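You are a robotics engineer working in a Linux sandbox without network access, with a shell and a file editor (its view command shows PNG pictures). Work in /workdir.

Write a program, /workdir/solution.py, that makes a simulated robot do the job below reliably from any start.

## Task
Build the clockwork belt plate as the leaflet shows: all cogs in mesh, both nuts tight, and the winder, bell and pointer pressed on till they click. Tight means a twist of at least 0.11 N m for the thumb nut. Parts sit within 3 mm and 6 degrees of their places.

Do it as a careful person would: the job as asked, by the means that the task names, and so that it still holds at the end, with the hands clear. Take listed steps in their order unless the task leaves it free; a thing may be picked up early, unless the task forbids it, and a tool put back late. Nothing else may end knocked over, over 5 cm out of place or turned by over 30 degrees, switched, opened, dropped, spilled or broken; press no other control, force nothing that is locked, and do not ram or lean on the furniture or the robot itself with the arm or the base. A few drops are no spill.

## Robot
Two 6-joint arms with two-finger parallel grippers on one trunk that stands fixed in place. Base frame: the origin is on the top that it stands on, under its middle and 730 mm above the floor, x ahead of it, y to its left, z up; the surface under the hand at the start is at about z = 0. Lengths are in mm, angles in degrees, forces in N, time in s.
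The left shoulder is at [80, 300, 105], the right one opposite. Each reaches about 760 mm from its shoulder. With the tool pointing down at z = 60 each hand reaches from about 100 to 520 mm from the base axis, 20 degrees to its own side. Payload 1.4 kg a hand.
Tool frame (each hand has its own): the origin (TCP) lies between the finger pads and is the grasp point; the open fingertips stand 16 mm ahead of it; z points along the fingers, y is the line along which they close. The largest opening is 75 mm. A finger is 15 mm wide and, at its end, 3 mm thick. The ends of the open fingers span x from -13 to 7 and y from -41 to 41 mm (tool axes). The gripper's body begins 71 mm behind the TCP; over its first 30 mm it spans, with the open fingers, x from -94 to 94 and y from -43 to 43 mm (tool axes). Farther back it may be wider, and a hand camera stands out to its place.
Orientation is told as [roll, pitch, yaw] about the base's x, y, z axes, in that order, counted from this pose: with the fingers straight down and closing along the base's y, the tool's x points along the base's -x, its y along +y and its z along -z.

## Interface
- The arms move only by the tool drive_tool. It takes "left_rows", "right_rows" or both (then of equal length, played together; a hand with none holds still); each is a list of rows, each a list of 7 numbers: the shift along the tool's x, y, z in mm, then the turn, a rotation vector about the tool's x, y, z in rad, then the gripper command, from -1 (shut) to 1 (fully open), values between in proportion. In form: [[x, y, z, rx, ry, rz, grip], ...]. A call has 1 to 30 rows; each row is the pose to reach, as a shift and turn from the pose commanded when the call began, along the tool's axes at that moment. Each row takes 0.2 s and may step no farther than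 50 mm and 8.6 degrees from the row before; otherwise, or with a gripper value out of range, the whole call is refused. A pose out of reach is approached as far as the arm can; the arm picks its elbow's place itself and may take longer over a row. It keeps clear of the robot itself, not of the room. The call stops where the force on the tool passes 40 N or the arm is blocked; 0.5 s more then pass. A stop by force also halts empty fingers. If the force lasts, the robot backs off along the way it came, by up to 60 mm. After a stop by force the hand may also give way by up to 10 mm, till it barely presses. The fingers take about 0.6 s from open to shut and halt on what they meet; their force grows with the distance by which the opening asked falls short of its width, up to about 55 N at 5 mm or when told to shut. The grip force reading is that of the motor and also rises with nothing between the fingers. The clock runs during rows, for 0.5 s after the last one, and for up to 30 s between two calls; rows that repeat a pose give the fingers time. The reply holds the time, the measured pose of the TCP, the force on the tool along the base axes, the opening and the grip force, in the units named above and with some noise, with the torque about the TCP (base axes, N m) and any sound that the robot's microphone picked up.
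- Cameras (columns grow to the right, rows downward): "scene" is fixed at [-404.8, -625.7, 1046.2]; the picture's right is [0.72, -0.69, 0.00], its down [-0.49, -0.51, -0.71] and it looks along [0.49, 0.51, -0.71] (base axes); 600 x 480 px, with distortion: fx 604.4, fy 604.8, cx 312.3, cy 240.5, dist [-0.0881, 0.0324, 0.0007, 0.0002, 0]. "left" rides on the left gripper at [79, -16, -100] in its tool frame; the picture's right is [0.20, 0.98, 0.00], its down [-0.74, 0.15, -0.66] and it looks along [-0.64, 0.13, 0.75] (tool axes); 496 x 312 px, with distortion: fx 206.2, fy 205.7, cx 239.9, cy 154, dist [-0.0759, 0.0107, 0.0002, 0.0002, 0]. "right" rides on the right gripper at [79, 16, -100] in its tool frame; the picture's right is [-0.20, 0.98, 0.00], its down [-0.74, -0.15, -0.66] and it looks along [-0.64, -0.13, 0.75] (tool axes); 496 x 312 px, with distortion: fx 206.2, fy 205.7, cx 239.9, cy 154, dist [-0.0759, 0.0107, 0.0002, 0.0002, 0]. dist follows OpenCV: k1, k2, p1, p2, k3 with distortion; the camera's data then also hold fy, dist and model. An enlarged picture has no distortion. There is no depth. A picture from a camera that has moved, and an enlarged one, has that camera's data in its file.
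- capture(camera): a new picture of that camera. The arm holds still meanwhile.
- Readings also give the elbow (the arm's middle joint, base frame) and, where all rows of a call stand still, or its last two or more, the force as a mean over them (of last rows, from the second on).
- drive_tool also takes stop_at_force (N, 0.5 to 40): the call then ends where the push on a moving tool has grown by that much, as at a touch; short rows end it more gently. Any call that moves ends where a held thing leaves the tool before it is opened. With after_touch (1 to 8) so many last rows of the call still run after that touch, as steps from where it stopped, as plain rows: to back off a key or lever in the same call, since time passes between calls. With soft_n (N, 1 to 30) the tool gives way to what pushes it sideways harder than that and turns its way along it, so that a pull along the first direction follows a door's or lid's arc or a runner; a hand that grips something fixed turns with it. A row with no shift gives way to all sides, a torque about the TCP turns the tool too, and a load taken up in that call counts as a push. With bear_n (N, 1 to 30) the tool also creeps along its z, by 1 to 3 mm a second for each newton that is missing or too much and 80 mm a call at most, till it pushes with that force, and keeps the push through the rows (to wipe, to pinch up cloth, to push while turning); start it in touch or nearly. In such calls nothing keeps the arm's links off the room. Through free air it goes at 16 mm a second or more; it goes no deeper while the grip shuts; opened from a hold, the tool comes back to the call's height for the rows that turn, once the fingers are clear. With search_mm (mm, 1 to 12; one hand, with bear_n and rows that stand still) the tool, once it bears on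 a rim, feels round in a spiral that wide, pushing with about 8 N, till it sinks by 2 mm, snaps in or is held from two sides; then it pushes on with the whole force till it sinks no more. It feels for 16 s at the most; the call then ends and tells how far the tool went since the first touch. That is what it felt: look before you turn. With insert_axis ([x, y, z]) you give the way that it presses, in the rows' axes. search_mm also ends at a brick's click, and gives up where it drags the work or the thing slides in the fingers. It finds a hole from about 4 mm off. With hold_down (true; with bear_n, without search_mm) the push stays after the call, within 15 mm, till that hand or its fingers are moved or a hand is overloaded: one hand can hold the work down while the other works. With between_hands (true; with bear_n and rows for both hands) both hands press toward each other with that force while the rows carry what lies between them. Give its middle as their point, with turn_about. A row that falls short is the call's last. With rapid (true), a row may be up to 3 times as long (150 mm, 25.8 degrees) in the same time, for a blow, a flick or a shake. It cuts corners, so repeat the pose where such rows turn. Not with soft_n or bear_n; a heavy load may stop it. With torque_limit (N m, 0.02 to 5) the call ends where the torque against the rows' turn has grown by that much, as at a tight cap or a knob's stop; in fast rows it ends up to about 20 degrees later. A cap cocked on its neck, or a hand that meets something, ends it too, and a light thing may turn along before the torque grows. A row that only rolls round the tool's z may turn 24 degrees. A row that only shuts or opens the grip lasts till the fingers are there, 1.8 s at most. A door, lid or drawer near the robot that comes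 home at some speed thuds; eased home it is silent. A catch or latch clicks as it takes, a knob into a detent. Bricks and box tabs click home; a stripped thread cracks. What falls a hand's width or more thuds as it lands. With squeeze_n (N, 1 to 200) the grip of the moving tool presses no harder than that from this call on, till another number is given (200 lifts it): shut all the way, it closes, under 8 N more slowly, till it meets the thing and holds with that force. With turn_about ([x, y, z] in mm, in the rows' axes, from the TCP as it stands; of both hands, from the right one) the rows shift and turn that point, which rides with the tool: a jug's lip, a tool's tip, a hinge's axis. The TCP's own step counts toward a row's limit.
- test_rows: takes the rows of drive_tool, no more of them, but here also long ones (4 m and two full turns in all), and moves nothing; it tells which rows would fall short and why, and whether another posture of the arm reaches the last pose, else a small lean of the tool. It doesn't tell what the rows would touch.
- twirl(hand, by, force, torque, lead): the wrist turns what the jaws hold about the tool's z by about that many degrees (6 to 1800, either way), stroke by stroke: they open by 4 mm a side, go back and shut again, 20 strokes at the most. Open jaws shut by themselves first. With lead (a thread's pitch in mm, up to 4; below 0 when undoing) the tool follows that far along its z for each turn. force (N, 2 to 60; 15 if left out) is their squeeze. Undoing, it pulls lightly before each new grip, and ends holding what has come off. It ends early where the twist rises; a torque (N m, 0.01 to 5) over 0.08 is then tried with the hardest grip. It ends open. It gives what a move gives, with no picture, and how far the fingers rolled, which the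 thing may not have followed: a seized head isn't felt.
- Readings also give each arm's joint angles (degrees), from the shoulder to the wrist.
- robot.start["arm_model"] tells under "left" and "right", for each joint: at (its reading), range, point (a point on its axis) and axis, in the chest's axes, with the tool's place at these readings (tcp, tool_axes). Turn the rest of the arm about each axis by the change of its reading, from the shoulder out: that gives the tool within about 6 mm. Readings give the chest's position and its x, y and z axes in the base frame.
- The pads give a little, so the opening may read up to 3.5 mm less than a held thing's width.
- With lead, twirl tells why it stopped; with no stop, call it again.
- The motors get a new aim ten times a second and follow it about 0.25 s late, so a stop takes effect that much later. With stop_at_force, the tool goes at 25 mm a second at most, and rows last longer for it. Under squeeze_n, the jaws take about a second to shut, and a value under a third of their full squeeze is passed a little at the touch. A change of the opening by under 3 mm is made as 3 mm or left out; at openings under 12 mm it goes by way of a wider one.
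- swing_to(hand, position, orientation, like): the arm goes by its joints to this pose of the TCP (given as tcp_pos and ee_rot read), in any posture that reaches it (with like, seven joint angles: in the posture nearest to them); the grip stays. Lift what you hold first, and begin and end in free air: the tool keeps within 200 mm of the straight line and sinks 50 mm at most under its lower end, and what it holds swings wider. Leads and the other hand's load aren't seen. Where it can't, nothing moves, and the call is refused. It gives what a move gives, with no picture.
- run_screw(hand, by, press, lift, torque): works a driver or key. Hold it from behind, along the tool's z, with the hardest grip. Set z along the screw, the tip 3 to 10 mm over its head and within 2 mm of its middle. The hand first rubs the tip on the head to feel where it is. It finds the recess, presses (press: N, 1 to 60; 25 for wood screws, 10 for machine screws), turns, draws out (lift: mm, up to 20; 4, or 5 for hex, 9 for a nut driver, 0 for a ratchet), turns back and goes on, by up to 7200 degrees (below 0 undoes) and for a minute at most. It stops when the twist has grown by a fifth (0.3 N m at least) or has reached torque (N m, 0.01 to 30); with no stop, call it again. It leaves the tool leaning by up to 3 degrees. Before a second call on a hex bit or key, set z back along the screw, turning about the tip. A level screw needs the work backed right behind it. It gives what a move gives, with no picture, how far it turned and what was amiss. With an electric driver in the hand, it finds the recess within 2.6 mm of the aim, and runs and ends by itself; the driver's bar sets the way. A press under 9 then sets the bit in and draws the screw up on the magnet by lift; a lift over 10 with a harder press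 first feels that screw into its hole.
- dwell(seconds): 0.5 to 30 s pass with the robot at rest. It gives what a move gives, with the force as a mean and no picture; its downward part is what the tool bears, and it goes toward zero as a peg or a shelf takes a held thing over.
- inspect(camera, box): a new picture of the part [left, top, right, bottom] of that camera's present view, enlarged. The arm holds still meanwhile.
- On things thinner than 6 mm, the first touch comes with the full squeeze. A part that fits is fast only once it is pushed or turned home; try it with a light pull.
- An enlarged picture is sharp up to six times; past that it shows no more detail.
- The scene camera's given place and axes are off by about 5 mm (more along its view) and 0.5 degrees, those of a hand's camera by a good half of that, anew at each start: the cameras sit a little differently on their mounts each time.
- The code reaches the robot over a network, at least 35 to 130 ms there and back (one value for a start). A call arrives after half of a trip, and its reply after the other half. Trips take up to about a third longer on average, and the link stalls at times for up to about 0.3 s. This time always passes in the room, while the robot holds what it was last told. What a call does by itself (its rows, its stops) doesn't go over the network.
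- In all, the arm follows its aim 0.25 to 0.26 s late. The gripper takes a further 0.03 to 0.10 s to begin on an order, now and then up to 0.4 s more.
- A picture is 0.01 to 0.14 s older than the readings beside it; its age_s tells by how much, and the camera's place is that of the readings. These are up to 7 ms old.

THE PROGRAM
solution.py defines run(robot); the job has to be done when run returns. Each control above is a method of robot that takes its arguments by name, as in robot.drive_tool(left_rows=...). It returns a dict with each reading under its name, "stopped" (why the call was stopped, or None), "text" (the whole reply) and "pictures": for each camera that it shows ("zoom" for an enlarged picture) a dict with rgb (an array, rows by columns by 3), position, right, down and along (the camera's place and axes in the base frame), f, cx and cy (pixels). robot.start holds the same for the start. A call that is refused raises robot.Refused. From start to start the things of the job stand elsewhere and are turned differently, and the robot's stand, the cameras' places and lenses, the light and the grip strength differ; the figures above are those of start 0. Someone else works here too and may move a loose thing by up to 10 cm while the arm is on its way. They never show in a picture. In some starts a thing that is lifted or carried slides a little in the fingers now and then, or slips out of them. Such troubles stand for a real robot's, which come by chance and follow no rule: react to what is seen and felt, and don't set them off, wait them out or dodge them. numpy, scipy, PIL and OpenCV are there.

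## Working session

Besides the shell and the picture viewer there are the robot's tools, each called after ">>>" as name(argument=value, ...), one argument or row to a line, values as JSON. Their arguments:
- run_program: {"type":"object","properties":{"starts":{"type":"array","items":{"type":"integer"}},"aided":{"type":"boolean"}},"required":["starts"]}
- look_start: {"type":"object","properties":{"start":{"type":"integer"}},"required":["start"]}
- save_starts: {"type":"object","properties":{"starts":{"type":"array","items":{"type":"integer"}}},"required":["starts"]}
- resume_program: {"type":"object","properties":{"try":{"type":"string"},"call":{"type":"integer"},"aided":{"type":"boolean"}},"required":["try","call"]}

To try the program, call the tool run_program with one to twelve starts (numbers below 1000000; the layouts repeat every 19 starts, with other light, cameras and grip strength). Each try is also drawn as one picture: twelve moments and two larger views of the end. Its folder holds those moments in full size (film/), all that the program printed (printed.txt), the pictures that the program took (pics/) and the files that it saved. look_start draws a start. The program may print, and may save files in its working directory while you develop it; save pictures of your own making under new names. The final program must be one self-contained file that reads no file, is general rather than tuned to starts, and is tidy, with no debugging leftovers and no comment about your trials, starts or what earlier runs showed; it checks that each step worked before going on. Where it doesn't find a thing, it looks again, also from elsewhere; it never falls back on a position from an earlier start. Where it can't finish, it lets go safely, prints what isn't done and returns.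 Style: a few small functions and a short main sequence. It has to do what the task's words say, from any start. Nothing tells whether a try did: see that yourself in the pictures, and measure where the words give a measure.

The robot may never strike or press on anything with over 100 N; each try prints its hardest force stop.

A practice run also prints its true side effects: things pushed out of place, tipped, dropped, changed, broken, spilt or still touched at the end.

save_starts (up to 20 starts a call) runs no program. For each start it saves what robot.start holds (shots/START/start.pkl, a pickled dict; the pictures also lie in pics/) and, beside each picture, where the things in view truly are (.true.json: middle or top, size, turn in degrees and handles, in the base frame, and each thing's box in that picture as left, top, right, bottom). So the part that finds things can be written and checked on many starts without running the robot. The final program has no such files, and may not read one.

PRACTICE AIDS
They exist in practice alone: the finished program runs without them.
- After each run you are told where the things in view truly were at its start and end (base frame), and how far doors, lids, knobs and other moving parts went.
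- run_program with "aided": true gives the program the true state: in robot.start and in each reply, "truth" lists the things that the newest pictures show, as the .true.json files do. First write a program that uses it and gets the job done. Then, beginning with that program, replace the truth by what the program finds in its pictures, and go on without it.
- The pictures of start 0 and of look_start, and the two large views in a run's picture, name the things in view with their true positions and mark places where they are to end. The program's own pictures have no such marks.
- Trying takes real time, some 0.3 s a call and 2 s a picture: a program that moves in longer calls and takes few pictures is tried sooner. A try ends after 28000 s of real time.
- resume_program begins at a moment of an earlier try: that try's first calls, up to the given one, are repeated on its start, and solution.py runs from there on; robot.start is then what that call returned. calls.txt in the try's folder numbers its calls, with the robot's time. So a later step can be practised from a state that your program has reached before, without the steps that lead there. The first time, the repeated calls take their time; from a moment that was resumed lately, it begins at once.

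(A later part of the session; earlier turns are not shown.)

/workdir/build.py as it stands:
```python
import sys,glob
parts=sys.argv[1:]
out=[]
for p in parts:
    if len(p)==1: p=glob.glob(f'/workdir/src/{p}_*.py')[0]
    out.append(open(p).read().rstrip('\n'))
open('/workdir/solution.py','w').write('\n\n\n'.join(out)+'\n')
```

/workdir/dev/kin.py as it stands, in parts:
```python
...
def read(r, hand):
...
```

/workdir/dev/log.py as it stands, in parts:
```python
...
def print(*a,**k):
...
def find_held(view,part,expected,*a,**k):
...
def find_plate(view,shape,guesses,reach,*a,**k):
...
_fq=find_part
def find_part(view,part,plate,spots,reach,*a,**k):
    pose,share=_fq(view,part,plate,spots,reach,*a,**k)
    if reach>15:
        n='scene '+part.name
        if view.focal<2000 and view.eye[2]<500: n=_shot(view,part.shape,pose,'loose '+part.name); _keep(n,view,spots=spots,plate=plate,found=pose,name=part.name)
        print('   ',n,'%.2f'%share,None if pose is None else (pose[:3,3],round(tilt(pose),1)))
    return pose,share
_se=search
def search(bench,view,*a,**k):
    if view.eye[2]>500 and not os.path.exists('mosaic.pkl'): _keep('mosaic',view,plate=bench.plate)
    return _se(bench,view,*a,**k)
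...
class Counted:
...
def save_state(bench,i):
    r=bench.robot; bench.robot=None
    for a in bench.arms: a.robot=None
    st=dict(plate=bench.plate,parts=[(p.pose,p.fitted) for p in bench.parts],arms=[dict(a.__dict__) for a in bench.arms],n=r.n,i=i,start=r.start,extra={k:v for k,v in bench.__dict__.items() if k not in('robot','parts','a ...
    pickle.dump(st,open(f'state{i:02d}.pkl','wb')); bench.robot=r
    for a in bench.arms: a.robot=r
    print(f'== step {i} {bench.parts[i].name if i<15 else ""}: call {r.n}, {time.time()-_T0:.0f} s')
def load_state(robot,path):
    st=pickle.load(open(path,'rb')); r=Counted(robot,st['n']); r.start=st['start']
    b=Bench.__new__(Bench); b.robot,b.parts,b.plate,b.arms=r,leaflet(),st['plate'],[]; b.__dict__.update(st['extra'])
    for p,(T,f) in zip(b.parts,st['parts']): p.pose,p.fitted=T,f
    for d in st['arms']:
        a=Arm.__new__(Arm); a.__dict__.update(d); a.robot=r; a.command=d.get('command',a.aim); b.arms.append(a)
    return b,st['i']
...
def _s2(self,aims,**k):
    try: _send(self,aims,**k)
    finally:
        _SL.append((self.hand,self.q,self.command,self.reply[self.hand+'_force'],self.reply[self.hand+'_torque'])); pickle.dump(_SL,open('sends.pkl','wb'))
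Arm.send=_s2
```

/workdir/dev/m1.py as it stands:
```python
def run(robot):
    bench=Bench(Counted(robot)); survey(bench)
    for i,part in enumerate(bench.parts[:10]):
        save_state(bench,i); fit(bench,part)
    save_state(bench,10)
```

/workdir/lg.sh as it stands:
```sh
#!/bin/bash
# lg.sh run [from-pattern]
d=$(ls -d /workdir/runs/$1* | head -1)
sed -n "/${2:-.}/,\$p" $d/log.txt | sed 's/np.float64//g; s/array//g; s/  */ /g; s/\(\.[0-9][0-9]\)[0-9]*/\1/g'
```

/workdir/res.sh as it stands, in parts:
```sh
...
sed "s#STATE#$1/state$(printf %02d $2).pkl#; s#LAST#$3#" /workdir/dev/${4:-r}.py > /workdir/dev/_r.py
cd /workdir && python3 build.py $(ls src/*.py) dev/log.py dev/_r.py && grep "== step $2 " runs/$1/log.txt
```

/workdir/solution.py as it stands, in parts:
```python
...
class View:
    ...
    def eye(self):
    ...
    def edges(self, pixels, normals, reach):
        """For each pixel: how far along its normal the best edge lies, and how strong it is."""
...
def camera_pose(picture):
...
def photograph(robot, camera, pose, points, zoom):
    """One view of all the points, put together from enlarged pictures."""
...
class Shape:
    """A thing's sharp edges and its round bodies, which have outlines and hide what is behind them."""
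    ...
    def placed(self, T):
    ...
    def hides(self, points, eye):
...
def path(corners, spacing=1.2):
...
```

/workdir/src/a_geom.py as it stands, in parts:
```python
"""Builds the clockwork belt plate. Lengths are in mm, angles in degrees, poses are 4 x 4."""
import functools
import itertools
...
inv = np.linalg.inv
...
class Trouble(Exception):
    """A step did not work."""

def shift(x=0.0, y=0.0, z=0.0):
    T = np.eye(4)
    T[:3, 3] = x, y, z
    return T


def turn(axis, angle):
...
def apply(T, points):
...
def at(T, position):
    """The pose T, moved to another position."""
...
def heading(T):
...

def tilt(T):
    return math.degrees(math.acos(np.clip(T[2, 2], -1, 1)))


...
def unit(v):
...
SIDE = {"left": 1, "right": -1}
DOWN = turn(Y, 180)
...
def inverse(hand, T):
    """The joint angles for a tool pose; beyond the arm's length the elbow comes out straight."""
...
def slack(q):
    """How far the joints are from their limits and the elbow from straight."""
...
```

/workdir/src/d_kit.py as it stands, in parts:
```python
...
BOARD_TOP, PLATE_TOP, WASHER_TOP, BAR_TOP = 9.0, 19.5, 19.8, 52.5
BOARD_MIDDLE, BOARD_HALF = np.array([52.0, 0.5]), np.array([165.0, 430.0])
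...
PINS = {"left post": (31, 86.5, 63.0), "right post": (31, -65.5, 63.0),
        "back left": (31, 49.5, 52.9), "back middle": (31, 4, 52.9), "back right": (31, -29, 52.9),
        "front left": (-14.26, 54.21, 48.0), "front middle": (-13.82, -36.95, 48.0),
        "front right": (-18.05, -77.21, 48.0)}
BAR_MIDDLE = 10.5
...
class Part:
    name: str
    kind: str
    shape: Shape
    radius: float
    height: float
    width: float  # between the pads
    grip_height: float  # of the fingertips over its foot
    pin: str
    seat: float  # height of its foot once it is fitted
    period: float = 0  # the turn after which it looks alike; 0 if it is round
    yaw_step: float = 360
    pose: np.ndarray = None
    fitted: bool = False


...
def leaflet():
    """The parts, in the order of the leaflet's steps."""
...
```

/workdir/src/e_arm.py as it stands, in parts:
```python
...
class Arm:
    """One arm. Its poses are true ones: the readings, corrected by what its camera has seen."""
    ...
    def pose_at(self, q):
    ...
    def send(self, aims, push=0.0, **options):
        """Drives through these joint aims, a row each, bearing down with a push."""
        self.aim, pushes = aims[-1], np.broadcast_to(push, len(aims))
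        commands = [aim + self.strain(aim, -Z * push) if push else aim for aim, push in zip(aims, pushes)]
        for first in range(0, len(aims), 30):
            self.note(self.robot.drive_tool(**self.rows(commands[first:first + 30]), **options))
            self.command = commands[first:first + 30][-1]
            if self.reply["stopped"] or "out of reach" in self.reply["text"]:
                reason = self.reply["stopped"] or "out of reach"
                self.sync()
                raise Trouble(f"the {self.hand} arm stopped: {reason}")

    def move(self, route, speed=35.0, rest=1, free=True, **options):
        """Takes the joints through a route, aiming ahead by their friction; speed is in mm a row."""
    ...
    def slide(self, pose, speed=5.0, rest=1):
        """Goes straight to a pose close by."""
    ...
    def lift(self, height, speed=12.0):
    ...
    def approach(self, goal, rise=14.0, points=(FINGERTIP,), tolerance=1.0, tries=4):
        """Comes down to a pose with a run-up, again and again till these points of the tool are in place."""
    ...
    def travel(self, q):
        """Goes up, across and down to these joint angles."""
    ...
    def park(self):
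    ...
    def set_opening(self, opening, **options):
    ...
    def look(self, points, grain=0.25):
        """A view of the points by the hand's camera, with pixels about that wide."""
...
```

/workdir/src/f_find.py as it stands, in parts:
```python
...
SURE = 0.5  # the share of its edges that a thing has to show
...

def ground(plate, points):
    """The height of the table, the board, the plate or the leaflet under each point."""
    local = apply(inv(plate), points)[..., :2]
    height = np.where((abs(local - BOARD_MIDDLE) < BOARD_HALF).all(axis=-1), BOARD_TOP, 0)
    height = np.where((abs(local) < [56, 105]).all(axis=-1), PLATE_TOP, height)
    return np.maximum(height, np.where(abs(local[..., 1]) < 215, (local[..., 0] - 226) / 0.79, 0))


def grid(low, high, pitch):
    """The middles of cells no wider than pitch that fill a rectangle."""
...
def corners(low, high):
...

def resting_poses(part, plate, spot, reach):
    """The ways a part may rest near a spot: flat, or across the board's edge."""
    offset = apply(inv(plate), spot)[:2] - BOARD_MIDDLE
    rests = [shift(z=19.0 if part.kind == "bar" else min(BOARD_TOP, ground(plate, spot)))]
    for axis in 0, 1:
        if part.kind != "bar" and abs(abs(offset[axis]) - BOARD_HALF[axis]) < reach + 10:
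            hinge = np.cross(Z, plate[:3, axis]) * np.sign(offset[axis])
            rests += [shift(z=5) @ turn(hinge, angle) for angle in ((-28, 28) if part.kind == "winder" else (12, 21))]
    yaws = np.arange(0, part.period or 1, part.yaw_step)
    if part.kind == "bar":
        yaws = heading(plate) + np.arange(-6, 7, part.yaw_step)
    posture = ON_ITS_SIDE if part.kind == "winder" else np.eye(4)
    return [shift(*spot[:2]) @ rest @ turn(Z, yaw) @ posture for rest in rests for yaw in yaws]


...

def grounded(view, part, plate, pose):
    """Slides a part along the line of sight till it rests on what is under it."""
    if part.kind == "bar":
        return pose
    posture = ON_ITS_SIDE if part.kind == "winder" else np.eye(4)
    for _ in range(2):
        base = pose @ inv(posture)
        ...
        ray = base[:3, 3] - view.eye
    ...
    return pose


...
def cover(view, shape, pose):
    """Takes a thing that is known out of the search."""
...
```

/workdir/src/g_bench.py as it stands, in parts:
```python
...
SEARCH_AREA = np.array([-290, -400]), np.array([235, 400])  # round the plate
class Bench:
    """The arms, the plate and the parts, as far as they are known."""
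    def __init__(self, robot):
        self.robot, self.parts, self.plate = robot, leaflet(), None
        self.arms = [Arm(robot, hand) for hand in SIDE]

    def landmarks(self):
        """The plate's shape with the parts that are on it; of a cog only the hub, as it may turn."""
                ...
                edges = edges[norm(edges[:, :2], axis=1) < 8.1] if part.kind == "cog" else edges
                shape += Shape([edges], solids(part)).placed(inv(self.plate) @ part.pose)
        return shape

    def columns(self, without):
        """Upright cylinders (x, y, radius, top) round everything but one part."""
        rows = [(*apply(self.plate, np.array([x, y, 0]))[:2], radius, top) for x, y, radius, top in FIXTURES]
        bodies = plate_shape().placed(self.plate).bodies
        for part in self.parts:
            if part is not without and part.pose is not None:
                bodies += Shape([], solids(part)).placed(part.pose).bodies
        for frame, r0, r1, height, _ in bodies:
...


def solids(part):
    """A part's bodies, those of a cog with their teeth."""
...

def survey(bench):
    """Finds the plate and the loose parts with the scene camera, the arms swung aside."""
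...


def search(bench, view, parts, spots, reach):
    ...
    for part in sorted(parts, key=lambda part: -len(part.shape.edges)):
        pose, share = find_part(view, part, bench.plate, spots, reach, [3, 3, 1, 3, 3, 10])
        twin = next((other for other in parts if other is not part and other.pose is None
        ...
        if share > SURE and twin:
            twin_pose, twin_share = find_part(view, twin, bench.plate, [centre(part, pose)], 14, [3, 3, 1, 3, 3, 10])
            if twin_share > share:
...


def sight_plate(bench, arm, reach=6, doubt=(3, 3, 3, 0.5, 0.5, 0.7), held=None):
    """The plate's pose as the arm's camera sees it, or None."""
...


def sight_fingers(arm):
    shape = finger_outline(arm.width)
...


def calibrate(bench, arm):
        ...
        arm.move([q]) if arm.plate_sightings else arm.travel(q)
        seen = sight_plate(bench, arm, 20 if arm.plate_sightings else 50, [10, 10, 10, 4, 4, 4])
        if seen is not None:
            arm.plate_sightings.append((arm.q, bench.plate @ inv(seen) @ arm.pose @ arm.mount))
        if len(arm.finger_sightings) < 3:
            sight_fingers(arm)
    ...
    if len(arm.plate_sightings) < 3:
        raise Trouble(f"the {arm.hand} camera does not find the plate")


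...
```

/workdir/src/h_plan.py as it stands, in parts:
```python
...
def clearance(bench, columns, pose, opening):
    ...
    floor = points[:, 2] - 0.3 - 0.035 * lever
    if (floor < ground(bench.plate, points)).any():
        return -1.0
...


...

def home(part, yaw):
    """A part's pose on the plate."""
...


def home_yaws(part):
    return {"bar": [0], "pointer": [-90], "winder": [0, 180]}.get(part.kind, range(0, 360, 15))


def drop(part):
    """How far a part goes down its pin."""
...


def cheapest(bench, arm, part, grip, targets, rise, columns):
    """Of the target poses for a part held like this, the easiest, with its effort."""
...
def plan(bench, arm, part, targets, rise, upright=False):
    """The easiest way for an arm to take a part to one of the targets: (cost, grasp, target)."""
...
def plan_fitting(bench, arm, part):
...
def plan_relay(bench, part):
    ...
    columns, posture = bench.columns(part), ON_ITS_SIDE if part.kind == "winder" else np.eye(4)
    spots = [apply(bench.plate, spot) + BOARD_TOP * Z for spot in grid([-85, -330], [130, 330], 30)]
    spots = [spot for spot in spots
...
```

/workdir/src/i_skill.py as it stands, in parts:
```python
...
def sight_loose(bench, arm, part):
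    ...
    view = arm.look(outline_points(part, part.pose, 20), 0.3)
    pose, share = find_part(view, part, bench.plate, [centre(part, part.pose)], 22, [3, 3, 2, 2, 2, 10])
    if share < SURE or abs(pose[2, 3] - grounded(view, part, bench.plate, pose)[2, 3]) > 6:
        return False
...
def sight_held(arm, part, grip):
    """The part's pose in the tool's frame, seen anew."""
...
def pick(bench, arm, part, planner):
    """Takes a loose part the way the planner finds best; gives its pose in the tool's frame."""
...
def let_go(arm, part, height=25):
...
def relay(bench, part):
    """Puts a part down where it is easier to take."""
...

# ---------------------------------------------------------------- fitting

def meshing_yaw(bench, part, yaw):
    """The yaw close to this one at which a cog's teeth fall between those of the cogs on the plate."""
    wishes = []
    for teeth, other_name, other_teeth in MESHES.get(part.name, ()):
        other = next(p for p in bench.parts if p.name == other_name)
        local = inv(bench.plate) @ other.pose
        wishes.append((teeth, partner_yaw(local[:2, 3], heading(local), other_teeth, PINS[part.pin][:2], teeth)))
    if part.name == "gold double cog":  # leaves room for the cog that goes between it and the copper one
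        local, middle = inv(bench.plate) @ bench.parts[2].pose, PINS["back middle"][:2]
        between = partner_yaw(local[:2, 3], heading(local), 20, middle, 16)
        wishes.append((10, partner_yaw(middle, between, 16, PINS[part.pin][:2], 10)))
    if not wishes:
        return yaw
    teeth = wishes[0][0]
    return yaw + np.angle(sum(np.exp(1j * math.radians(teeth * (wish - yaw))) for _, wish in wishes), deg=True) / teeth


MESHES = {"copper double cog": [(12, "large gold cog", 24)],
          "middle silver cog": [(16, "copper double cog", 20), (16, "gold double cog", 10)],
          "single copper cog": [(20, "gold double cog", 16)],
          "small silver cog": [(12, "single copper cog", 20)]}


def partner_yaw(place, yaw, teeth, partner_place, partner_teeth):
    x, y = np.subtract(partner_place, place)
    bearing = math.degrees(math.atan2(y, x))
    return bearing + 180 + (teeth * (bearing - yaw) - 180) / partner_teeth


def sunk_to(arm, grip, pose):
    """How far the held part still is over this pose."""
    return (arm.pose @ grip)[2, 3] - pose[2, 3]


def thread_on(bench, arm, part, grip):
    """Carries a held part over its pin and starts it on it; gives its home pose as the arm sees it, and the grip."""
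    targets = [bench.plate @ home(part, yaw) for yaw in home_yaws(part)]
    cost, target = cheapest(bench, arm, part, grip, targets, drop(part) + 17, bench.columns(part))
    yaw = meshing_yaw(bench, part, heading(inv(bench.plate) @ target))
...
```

```bash
cd /workdir
python3 - <<'E'
import re
def sub(f,a,b,n=1):
    s=open(f).read(); assert a in s,(f,a); open(f,'w').write(s.replace(a,b) if n==0 else s.replace(a,b,n))
sub('src/d_kit.py','''    pose: np.ndarray = None
    fitted: bool = False
''','''    pose: np.ndarray = None  # while it is loose and its place is known
    yaw: float = None  # on the plate, once it is fitted

    @property
    def fitted(self):
        return self.yaw is not None

    def home(self, yaw):
        """Its pose on the plate."""
        x, y, _ = PINS[self.pin]
        return shift(x, BAR_MIDDLE if self.kind == "bar" else y, self.seat) @ turn(Z, yaw)

    @property
    def drop(self):
        """How far it goes down its pin."""
        return PINS[self.pin][2] - self.seat
''')
sub('src/a_geom.py','''def tilt(T):''','''def levelled(T, height=0.0):
    return shift(*T[:2, 3], height) @ turn(Z, heading(T))


def tilt(T):''')
sub('src/f_find.py','''def ground(plate, points):
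    """The height of the table, the board, the plate or the leaflet under each point."""
    local = apply(inv(plate), points)[..., :2]
    height = np.where((abs(local - BOARD_MIDDLE) < BOARD_HALF).all(axis=-1), BOARD_TOP, 0)
    height = np.where((abs(local) < [56, 105]).all(axis=-1), PLATE_TOP, height)
''','''def ground(bench, points):
    """The height of the table, the board, the plate or the leaflet under each point."""
    local = apply(inv(bench.board), points)[..., :2]
    height = np.where((abs(local - BOARD_MIDDLE) < BOARD_HALF).all(axis=-1), BOARD_TOP, 0)
    height = np.where((abs(apply(inv(bench.plate), points)[..., :2]) < [56, 105]).all(axis=-1), PLATE_TOP, height)
''')
s=open('src/f_find.py').read()
a=s.index('def resting_poses'); t=s[a:]
t=t.replace('resting_poses(part, plate,','resting_poses(part, bench,').replace('inv(plate), spot','inv(bench.board), spot').replace('ground(plate,','ground(bench,').replace('plate[:3, axis]','bench.board[:3, axis]').replace('heading(plate)','heading(bench.board)').replace('view, part, plate,','view, part, bench,')
open('src/f_find.py','w').write(s[:a]+t)
for f in 'src/g_bench.py','src/h_plan.py','src/i_skill.py':
    s=open(f).read()
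    s=s.replace('ground(bench.plate,','ground(bench,').replace('part, bench.plate, [','part, bench, [').replace('part, bench.plate, spots','part, bench, spots').replace('twin, bench.plate, [','twin, bench, [').replace('grounded(view, part, bench.plate,','grounded(view, part, bench,')
    s=re.sub(r'\bhome\(part, (\w+)\)(?!:)',r'part.home(\1)',s); s=re.sub(r'\bdrop\(part\)(?!:)','part.drop',s)
    open(f,'w').write(s)
s=open('src/h_plan.py').read()
a=s.index('def home(part'); b=s.index('def home_yaws'); c=s.index('def drop(part'); d=s.index('def cheapest')
s=s[:a]+'''def homes(bench, part):
    """The poses in which a part may be put on the plate."""
    yaws = {"bar": [0], "pointer": [-90], "winder": [0, 180]}.get(part.kind, range(0, 360, 15))
    return [bench.plate @ part.home(yaw) for yaw in yaws]


'''+s[d:]
s=s.replace('''    targets = [bench.plate @ part.home(yaw) for yaw in home_yaws(part)]
    return plan(bench, arm, part, targets,''','''    return plan(bench, arm, part, homes(bench, part),''')
s=s.replace("apply(bench.plate, spot) + BOARD_TOP","apply(bench.board, spot) + BOARD_TOP")
open('src/h_plan.py','w').write(s)
sub('dev/log.py',"def find_part(view,part,plate,spots","def find_part(view,part,bench,spots")
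sub('dev/log.py',"_fq(view,part,plate,","_fq(view,part,bench,")
sub('dev/log.py',"spots=spots,plate=plate","spots=spots,plate=bench.plate")
sub('dev/log.py',"(p.pose,p.fitted)","(p.pose,p.yaw)")
sub('dev/log.py',"p.pose,p.fitted=T,f","p.pose,p.yaw=T,f")
sub('dev/log.py',"pickle.dump(_SL,open('sends.pkl','wb'))","pass")

s=open('src/g_bench.py').read()
a=s.index('def survey'); b=s.index('def search'); c=s.index('def sight_plate'); d=s.index('def sight_fingers')
s=s[:a]+'''def scene_view(bench, frame, low, high, zoom):
    return photograph(bench.robot, "scene", bench.scene, apply(frame, corners([*low, 0], [*high, 50])), zoom)


def survey(bench):
    """Finds the plate and the loose parts with the scene camera, the arms swung aside."""
    for arm in bench.arms:
        arm.park()
    shape, doubt = bench.landmarks(), [10, 10, 10, 0.5, 0.5, 3]
    if bench.plate is None:
        view = scene_view(bench, np.eye(4), [160, -440], [460, 440], 3)
        guesses = [shift(*spot) for spot in grid([220, -330], [400, 330], 95)]
        seen, _ = find_plate(view, shape, guesses, 50, range(-12, 13, 2), doubt)
        view = scene_view(bench, levelled(seen), *SEARCH_AREA, 5)
        seen, share = find_plate(view, shape, [levelled(seen)], 30, [-2, 0, 2], doubt)
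        if share < SURE - 0.15:
            raise Trouble("the plate is not found")
        bench.plate = bench.board = levelled(seen)
        bench.scene = view.pose = bench.plate @ inv(seen) @ view.pose
    else:
        view = scene_view(bench, bench.board, *SEARCH_AREA, 5)
        follow_plate(bench, view, shape)
    cover(view, shape, bench.plate)
    loose = [part for part in bench.parts if not part.fitted]
    for part in loose:
        part.pose = None
    search(bench, view, loose, [apply(bench.board, spot) for spot in grid(*SEARCH_AREA, 90)], 48)


def follow_plate(bench, view, shape):
    """Finds the plate anew if it has been moved; the arms then have to learn their errors again."""
    doubt = [10, 10, 0.5, 0.1, 0.1, 3]
    if find_plate(view, shape, [bench.plate], 10, [-2, 0, 2], doubt)[1] < SURE - 0.15:
        guesses = [bench.plate @ shift(*spot) for spot in grid([-130, -130], [130, 130], 90)]
        seen, share = find_plate(view, shape, guesses, 50, range(-30, 31, 2), doubt)
        if share > SURE - 0.1:
            bench.plate = levelled(seen)
            for arm in bench.arms:
                arm.plate_sightings.clear()


'''+s[b:c]+'''def sight_plate(bench, arm, reaches=(7, 30), held=None):
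    """A view by the hand's camera and the plate's pose in it."""
    shape = bench.landmarks()
    view = arm.look(apply(bench.plate, shape.edges[:, :3]), 0.33)
    if held:
        load = Shape([], solids(held)).placed(inv(view.pose) @ held.pose)
        view.screens.append(lambda points: load.hides(points, np.zeros(3)))
    for reach in reaches:
        yaws, doubt = (range(-8, 9, 2), [10, 10, 10, 4, 4, 4]) if reach > 15 else ([0], [3, 3, 3, 0.5, 0.5, 0.7])
        pose, share = find_plate(view, shape, [bench.plate], reach, yaws, doubt)
        if share > SURE - 0.1:
            return view, pose
    raise Trouble("the plate is not seen")


'''+s[d:]
s=s.replace('''        seen = sight_plate(bench, arm, 20 if arm.plate_sightings else 50, [10, 10, 10, 4, 4, 4])
        if seen is not None:
            arm.plate_sightings.append((arm.q, bench.plate @ inv(seen) @ arm.pose @ arm.mount))
''','''        with contextlib.suppress(Trouble):
            view, seen = sight_plate(bench, arm, [20 if arm.plate_sightings else 50])
            arm.plate_sightings.append((arm.q, bench.plate @ inv(seen) @ view.pose))
''')
s=s.replace('''        raise Trouble(f"the {arm.hand} camera does not''','''        arm.plate_sightings.clear()
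        raise Trouble(f"the {arm.hand} camera does not''')
s=s.replace('''        self.robot, self.parts, self.plate = robot, leaflet(), None
''','''        self.robot, self.parts = robot, leaflet()
        self.scene = camera_pose(robot.start["pictures"]["scene"])
        self.plate = self.board = None  # the board's things are told from the plate's first pose
''')
s=s.replace("placed(inv(self.plate) @ part.pose)","placed(part.home(part.yaw))")
s=s.replace("rows = [(*apply(self.plate,","rows = [(*apply(self.board,")
s=s.replace('''            if part is not without and part.pose is not None:
                bodies += Shape([], solids(part)).placed(part.pose).bodies''','''            pose = self.plate @ part.home(part.yaw) if part.fitted else part.pose
            if part is not without and pose is not None:
                bodies += Shape([], solids(part)).placed(pose).bodies''')
open('src/g_bench.py','w').write(s)
sub('src/a_geom.py','import functools','import contextlib\nimport functools')

s=open('src/i_skill.py').read()
a=s.index('# ---------------------------------------------------------------- fitting')
open('src/i_skill.py','w').write(s[:a].rstrip()+'\n')
open('src/j_fit.py','w').write('''# ---------------------------------------------------------------- fitting

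CAPS = "pointer", "bell", "winder"
TIGHT = 0.28  # N m; well over what is asked, as the reading is a rough one
BEARING = 12.0  # N; keeps the plate from turning along with a nut
# For each cog: its teeth, the cog on the plate that they mesh with, and that one's teeth.
MESHES = {"copper double cog": [(12, "large gold cog", 24)],
          "middle silver cog": [(16, "copper double cog", 20), (16, "gold double cog", 10)],
          "single copper cog": [(20, "gold double cog", 16)],
          "small silver cog": [(12, "single copper cog", 20)]}


def partner_yaw(pin, yaw, teeth, partner_pin, partner_teeth):
    x, y, _ = np.subtract(PINS[partner_pin], PINS[pin])
    bearing = math.degrees(math.atan2(y, x))
    return bearing + 180 + (teeth * (bearing - yaw) - 180) / partner_teeth


def meshing_yaw(bench, part, yaw):
    """The yaw close to this one at which a cog's teeth fall between those of the cogs on the plate."""
    cogs = {other.name: (other.pin, other.yaw) for other in bench.parts}
    wishes = [(teeth, partner_yaw(*cogs[other], other_teeth, part.pin, teeth))
              for teeth, other, other_teeth in MESHES.get(part.name, ())]
    if part.name == "gold double cog":  # leaves room for the cog that goes between it and the copper one
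        between = partner_yaw(*cogs["copper double cog"], 20, "back middle", 16)
        wishes = [(10, partner_yaw("back middle", between, 16, part.pin, 10))]
    if not wishes:
        return yaw
    phase = sum(np.exp(1j * math.radians(teeth * (wish - yaw))) for teeth, wish in wishes)
    return yaw + np.angle(phase, deg=True) / wishes[0][0]


def height_over(arm, grip, pose):
    """How far the held part still is over this pose."""
    return (arm.pose @ grip)[2, 3] - pose[2, 3]


def thread_on(bench, arm, part, grip):
    """Carries a held part over its pin and starts it on it; gives its home as the arm sees it, and the grip."""
    _, target = cheapest(bench, arm, part, grip, homes(bench, part), part.drop + 17, bench.columns(part))
    yaw = meshing_yaw(bench, part, heading(inv(bench.plate) @ target))
    goal = bench.plate @ part.home(yaw) @ inv(grip)
    arm.travel(arm.joints_for(shift(z=part.drop + 17) @ goal))
    arm.approach(shift(z=part.drop + 8) @ goal, 10, tries=1)
    for _ in range(5):
        before, grip = grip, sight_held(arm, part, grip)
        _, plate = sight_plate(bench, arm, held=part)
        bench.plate = levelled(plate)
        yaw = meshing_yaw(bench, part, yaw + heading(inv(before) @ grip) * (part.kind == "cog"))
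        target = plate @ part.home(yaw)
        holes = [apply(grip, y * Y) for y in ((-76, 76) if part.kind == "bar" else (0,))]
        arm.approach(shift(z=part.drop + 3) @ target @ inv(grip), 12, holes, 0.6, 6)
        print("  aim", apply(arm.pose, np.array(holes)) - apply(target @ inv(grip), np.array(holes)) - part.drop * Z)
        arm.slide(shift(z=part.drop - 6) @ target @ inv(grip), speed=3)
        print("  depth", part.drop - height_over(arm, grip, target), (arm.pose @ grip - target)[:2, 3])
        if part.drop - height_over(arm, grip, target) > (1.5 if part.kind in CAPS else 2.5):
            return target, grip
        arm.lift(13)
    raise Trouble(f"the {part.name} does not go on its pin")


def seat(arm, part, target, grip):
    """Lowers a part to its seat; a cog that lands on teeth is lifted and turned a little."""
    pitch = 360 / MESHES[part.name][0][0] if part.name in MESHES else 0
    for step in 0, 0.2, -0.2, 0.4, -0.4, 0.1, -0.1, 0.3, -0.3, 0.5:
        goal = target @ turn(Z, step * pitch) @ inv(grip)
        if step:
            arm.slide(at(arm.pose_at(arm.goal), goal[:3, 3] + 8.5 * Z), rest=0)
            arm.slide(shift(z=8.5) @ goal, rest=0)
        arm.slide(shift(z=-1.5) @ goal, speed=4)
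        print("  seat", step, height_over(arm, grip, target), arm.reply[arm.hand + "_force"])
        if height_over(arm, grip, target) < 3:
            return
    raise Trouble(f"the {part.name} does not go down to its seat")


def press(arm, part, target, grip):
    """Pushes a cap down, harder and harder, till it clicks."""
    for force in 4, 8, 12, 16, 20, 25, 30:
        arm.send([arm.aim] * 3, push=[force - 2, force, force])
        print("  press", force, height_over(arm, grip, target), (arm.pose @ grip - target)[:2, 3], arm.reply[arm.hand + "_force"])
        if "click" in arm.reply["text"]:
            break
    arm.send([arm.aim] * 3, push=[force * 2 / 3, force / 3, 0])


def stroke_range(arm, grasp):
    """The longest run of clockwise turns of a grasp about its own axis that the arm can follow."""
    bearing = heading(grasp @ DOWN) + SIDE[arm.hand] * -arm.joints_for(grasp)[5]
    poses = [at(turn(Z, bearing + angle), grasp[:3, 3]) @ DOWN for angle in np.arange(105, -106, -7)]
    runs = itertools.groupby(poses, key=lambda pose: slack(arm.joints_for(pose)) > -4)
    return max((list(run) for fine, run in runs if fine), key=len, default=[])


def twist(arm):
    """The clockwise torque that the hand puts on what it holds."""
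    return arm.reply[arm.hand + "_torque"][2]


def stroke(arm, poses):
    """Turns a held nut through these poses of the tool, bearing down on it; True if it has come tight."""
    route = [arm.joints_for(pose) for pose in poses]
    while route:
        try:
            arm.send([arm.aim] * 2, push=[BEARING / 2, BEARING])
            arm.move(route, rest=2, free=False, push=BEARING, torque_limit=TIGHT)
            route = []
        except Stopped:
            route = [q for q in route if (q[5] - arm.q[5]) * SIDE[arm.hand] < -4]
            arm.send([arm.aim] * 2, push=[BEARING / 2, BEARING])
        for _ in range(12):
            last = twist(arm)
            arm.move([arm.joints_for(arm.pose_at(arm.goal) @ turn(Z, 3))], rest=3, free=False, push=BEARING)
            print("  twist", twist(arm), arm.aim - arm.q, arm.q[5])
            if min(last, twist(arm)) > TIGHT:
                return True
            if twist(arm) < 0.12:
                break
    return False


def screw_down(bench, arm, part):
    """Runs a held nut down its post, stroke by stroke, till it is tight."""
    poses = [pose for pose in stroke_range(arm, arm.pose) if (arm.joints_for(pose)[5] - arm.q[5]) * SIDE[arm.hand] < 0]
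    for _ in range(40):
        tight = stroke(arm, poses)
        arm.send([arm.aim] * 2, push=[BEARING / 2, 0])
        arm.set_opening(part.width + 14)
        if tight:
            return
        grasp = bench.plate @ part.home(0) @ shift(z=21.5) @ DOWN
        arm.move([arm.joints_for(shift(z=3) @ pose) for pose in stroke_range(arm, grasp)[::-2]], speed=45)
        _, plate = sight_plate(bench, arm)
        bench.plate = levelled(plate)
        poses = stroke_range(arm, plate @ part.home(0) @ shift(z=21.5) @ DOWN)
        arm.approach(poses[0], 10, tries=2)
        arm.set_opening(0)
        if abs(arm.width + 1 - part.width) > 3:
            raise Trouble(f"the {part.name} has come off its post")
        poses = [shift(*(arm.pose - poses[0])[:3, 3]) @ pose for pose in poses[1:]]
    raise Trouble(f"the {part.name} does not come tight")


def sight_fitted(bench, arm, part, yaw):
    """How high a part sits over its seat, and its yaw; None if it isn't seen on its pin."""
    view, plate = sight_plate(bench, arm)
    bench.plate, home = levelled(plate), plate @ part.home(yaw)
    pose, share = find_held(view, part, home, (1, 1, 3, 1, 1, 15))
    if share < SURE - 0.1:
        return None
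    middle = part.height / 2 * Z
    sight = unit(apply(pose, middle) - view.eye)
    (height, _), miss, *_ = np.linalg.lstsq(np.column_stack([Z, -sight]), view.eye - apply(home, middle))
    print("  check", share, height, miss, tilt(inv(home) @ pose), heading(inv(plate) @ pose))
    return (height, heading(inv(plate) @ pose)) if miss < 4 else None


def fit(bench, part):
    plans = [(plan_fitting(bench, arm, part)[0], arm) for arm in bench.arms]
    print(part.name, part.pose[:3, 3], [round(p[0], 1) for p in plans])
    if min(p[0] for p in plans) > 25:
        relay(bench, part)
        plans = [(plan_fitting(bench, arm, part)[0], arm) for arm in bench.arms]
    arm = min(plans, key=lambda option: option[0] + 4 * (option[1].goal[0] < -130))[1]
    grip = pick(bench, arm, part, lambda: plan_fitting(bench, arm, part))
    target, grip = thread_on(bench, arm, part, grip)
    if part.kind == "nut":
        screw_down(bench, arm, part)
    elif part.kind in CAPS:
        bench.x = target, grip, arm.hand
        save_state(bench, 20 + bench.parts.index(part))
        press(arm, part, target, grip)
    else:
        seat(arm, part, target, grip)
    yaw = heading(inv(bench.plate) @ arm.pose @ grip)
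    let_go(arm, part, part.drop + 10)
    seen = sight_fitted(bench, arm, part, yaw)
    part.yaw = seen[1] if seen else yaw
''')
sub('src/a_geom.py','''def shift(x''','''class Stopped(Trouble):
    """An arm was stopped on its way."""


def shift(x''')
sub('src/e_arm.py','raise Trouble(f"the {self.hand} arm stopped','raise Stopped(f"the {self.hand} arm stopped')
open('dev/m1.py','w').write('''def run(robot):
    bench=Bench(Counted(robot)); survey(bench)
    for i,part in enumerate(bench.parts):
        save_state(bench,i); fit(bench,part)
    save_state(bench,15)
    for arm in bench.arms: arm.park()
''')
E
python3 build.py src/*.py dev/log.py dev/m1.py; python3 -m pyflakes solution.py 2>&1 | head; python3 - <<'E'
import sys; sys.path.insert(0,'/workdir/dev')
from lib import *
class A:
    def __init__(s,h): s.hand=h
    def joints_for(s,T): return inverse(s.hand,T)
for h,y in (('left',85),('left',0),('right',0),('right',-200)):
    a=A(h); P=stroke_range(a,shift(348,y,74)@turn(Z,77)@DOWN); print(h,len(P),a.joints_for(P[0]),a.joints_for(P[len(P)//2]),a.joints_for(P[-1]))
E
```

```text
python3.13: No module named pyflakes
left 31 [ 29.95  16.96  96.66  66.38  90.   104.93] [36.01 29.91 78.29 71.8  90.    5.99] [ 43.77  19.17  93.72  67.1   90.   -91.25]
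left 31 [ 40.29  29.8   78.46  71.74  90.   104.49] [45.66 45.61 52.55 81.84 90.    4.86] [ 52.23  31.77  75.43  72.8   90.   -93.57]
right 31 [  52.11   30.25   77.77   71.98   90.   -101.9 ] [46.44 45.65 52.47 81.87 90.   -2.57] [40.13 31.3  76.16 72.54 90.   96.12]
right 31 [  27.22    5.47  110.54   63.99   90.   -103.4 ] [19.96 17.63 95.79 66.59 90.   -5.66] [ 10.85   7.57 108.18  64.25  90.    90.23]
```

```bash
cd /workdir && sed -i 's/slack(arm.joints_for(pose)) > -4/slack(arm.joints_for(pose)) > 1/' src/j_fit.py && python3 build.py src/*.py dev/log.py dev/m1.py
```

```text
(no output)
```

>>> run_program(
  starts=[9],
)

```text
start 9: the program crashed; ended at 74 s after 54 calls; force stops 0; side effects: none; picture: runs/019_start9/film.png
truly, at the start (base frame, mm): belt plate middle [317.0, 150.0, 36.0], turned -90.0 degrees; large gold cog middle [345.0, -25.0, 18.0], turned 36.0 degrees; copper double cog middle [233.0, -39.0, 22.0], turned 47.0 degrees; middle silver cog middle [256.0, 341.0, 17.0], turned -35.0 degrees; gold double cog middle [345.0, 315.0, 22.0], turned 92.0 degrees; single copper cog middle [292.0, 454.0, 18.0], turned 45.0 degrees; small silver cog middle [375.0, -157.0, 18.0], turned 167.0 degrees; cream collar middle [424.0, 297.0, 14.0], turned -90.0 degrees; bridge bar middle [455.0, 150.0, 22.0], turned -90.0 degrees; black pillar middle [512.0, 399.0, 23.0], turned 172.0 degrees; black pillar middle [434.0, 40.0, 23.0], turned 2.0 degrees; thumb nut middle [502.0, 274.0, 16.0], turned 45.0 degrees; thumb nut middle [237.0, -155.0, 16.0], turned -1.0 degrees; butterfly winder middle [474.0, -101.0, 14.0], turned -143.0 degrees; silver bell middle [365.0, 474.0, 18.0], turned 1.0 degrees; red pointer middle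 [495.0, 72.0, 16.0], turned 103.0 degrees
truly, at the end (base frame, mm): belt plate middle [317.0, 150.0, 36.0], turned -90.0 degrees; large gold cog middle [345.0, -25.0, 18.0], turned 36.0 degrees; copper double cog middle [233.0, -39.0, 22.0], turned 47.0 degrees; middle silver cog middle [256.0, 341.0, 17.0], turned -35.0 degrees; gold double cog middle [345.0, 315.0, 22.0], turned 92.0 degrees; single copper cog middle [292.0, 454.0, 18.0], turned 45.0 degrees; small silver cog middle [375.0, -157.0, 18.0], turned 167.0 degrees; cream collar middle [481.0, 337.0, 14.0], turned -98.0 degrees; bridge bar middle [455.0, 150.0, 22.0], turned -90.0 degrees; black pillar middle [434.0, 40.0, 23.0], turned 2.0 degrees; thumb nut middle [502.0, 274.0, 16.0], turned 45.0 degrees; thumb nut middle [237.0, -155.0, 16.0], turned -2.0 degrees; butterfly winder middle [474.0, -101.0, 14.0], turned -143.0 degrees; silver bell middle [365.0, 474.0, 18.0], turned 1.0 degrees; red pointer middle [495.0, 72.0, 16.0], turned 103.0 degrees; green project board middle [370.0, 150.0, 10.0], turned -90.0 degrees
Traceback (most recent call last):
  File "solution.py", line 1415, in run
    save_state(bench,i); fit(bench,part)
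                         ~~~^^^^^^^^^^^^
  File "solution.py", line 1316, in fit
    grip = pick(bench, arm, part, lambda: plan_fitting(bench, arm, part))
  File "solution.py", line 1123, in pick
    raise Trouble(f"the {part.name} is not where it was")
<run_path>.Trouble: the cream collar is not where it was
```

```bash
cd /workdir && ./lg.sh 019 | grep -E "check|seat|step|!" | head -n 34 | cut -c1-100;  ./lg.sh 019 "step 10" | grep -v "_plate" | cut -c1-150
```

```text
== step 0 cream collar: call 29, 72 s
```

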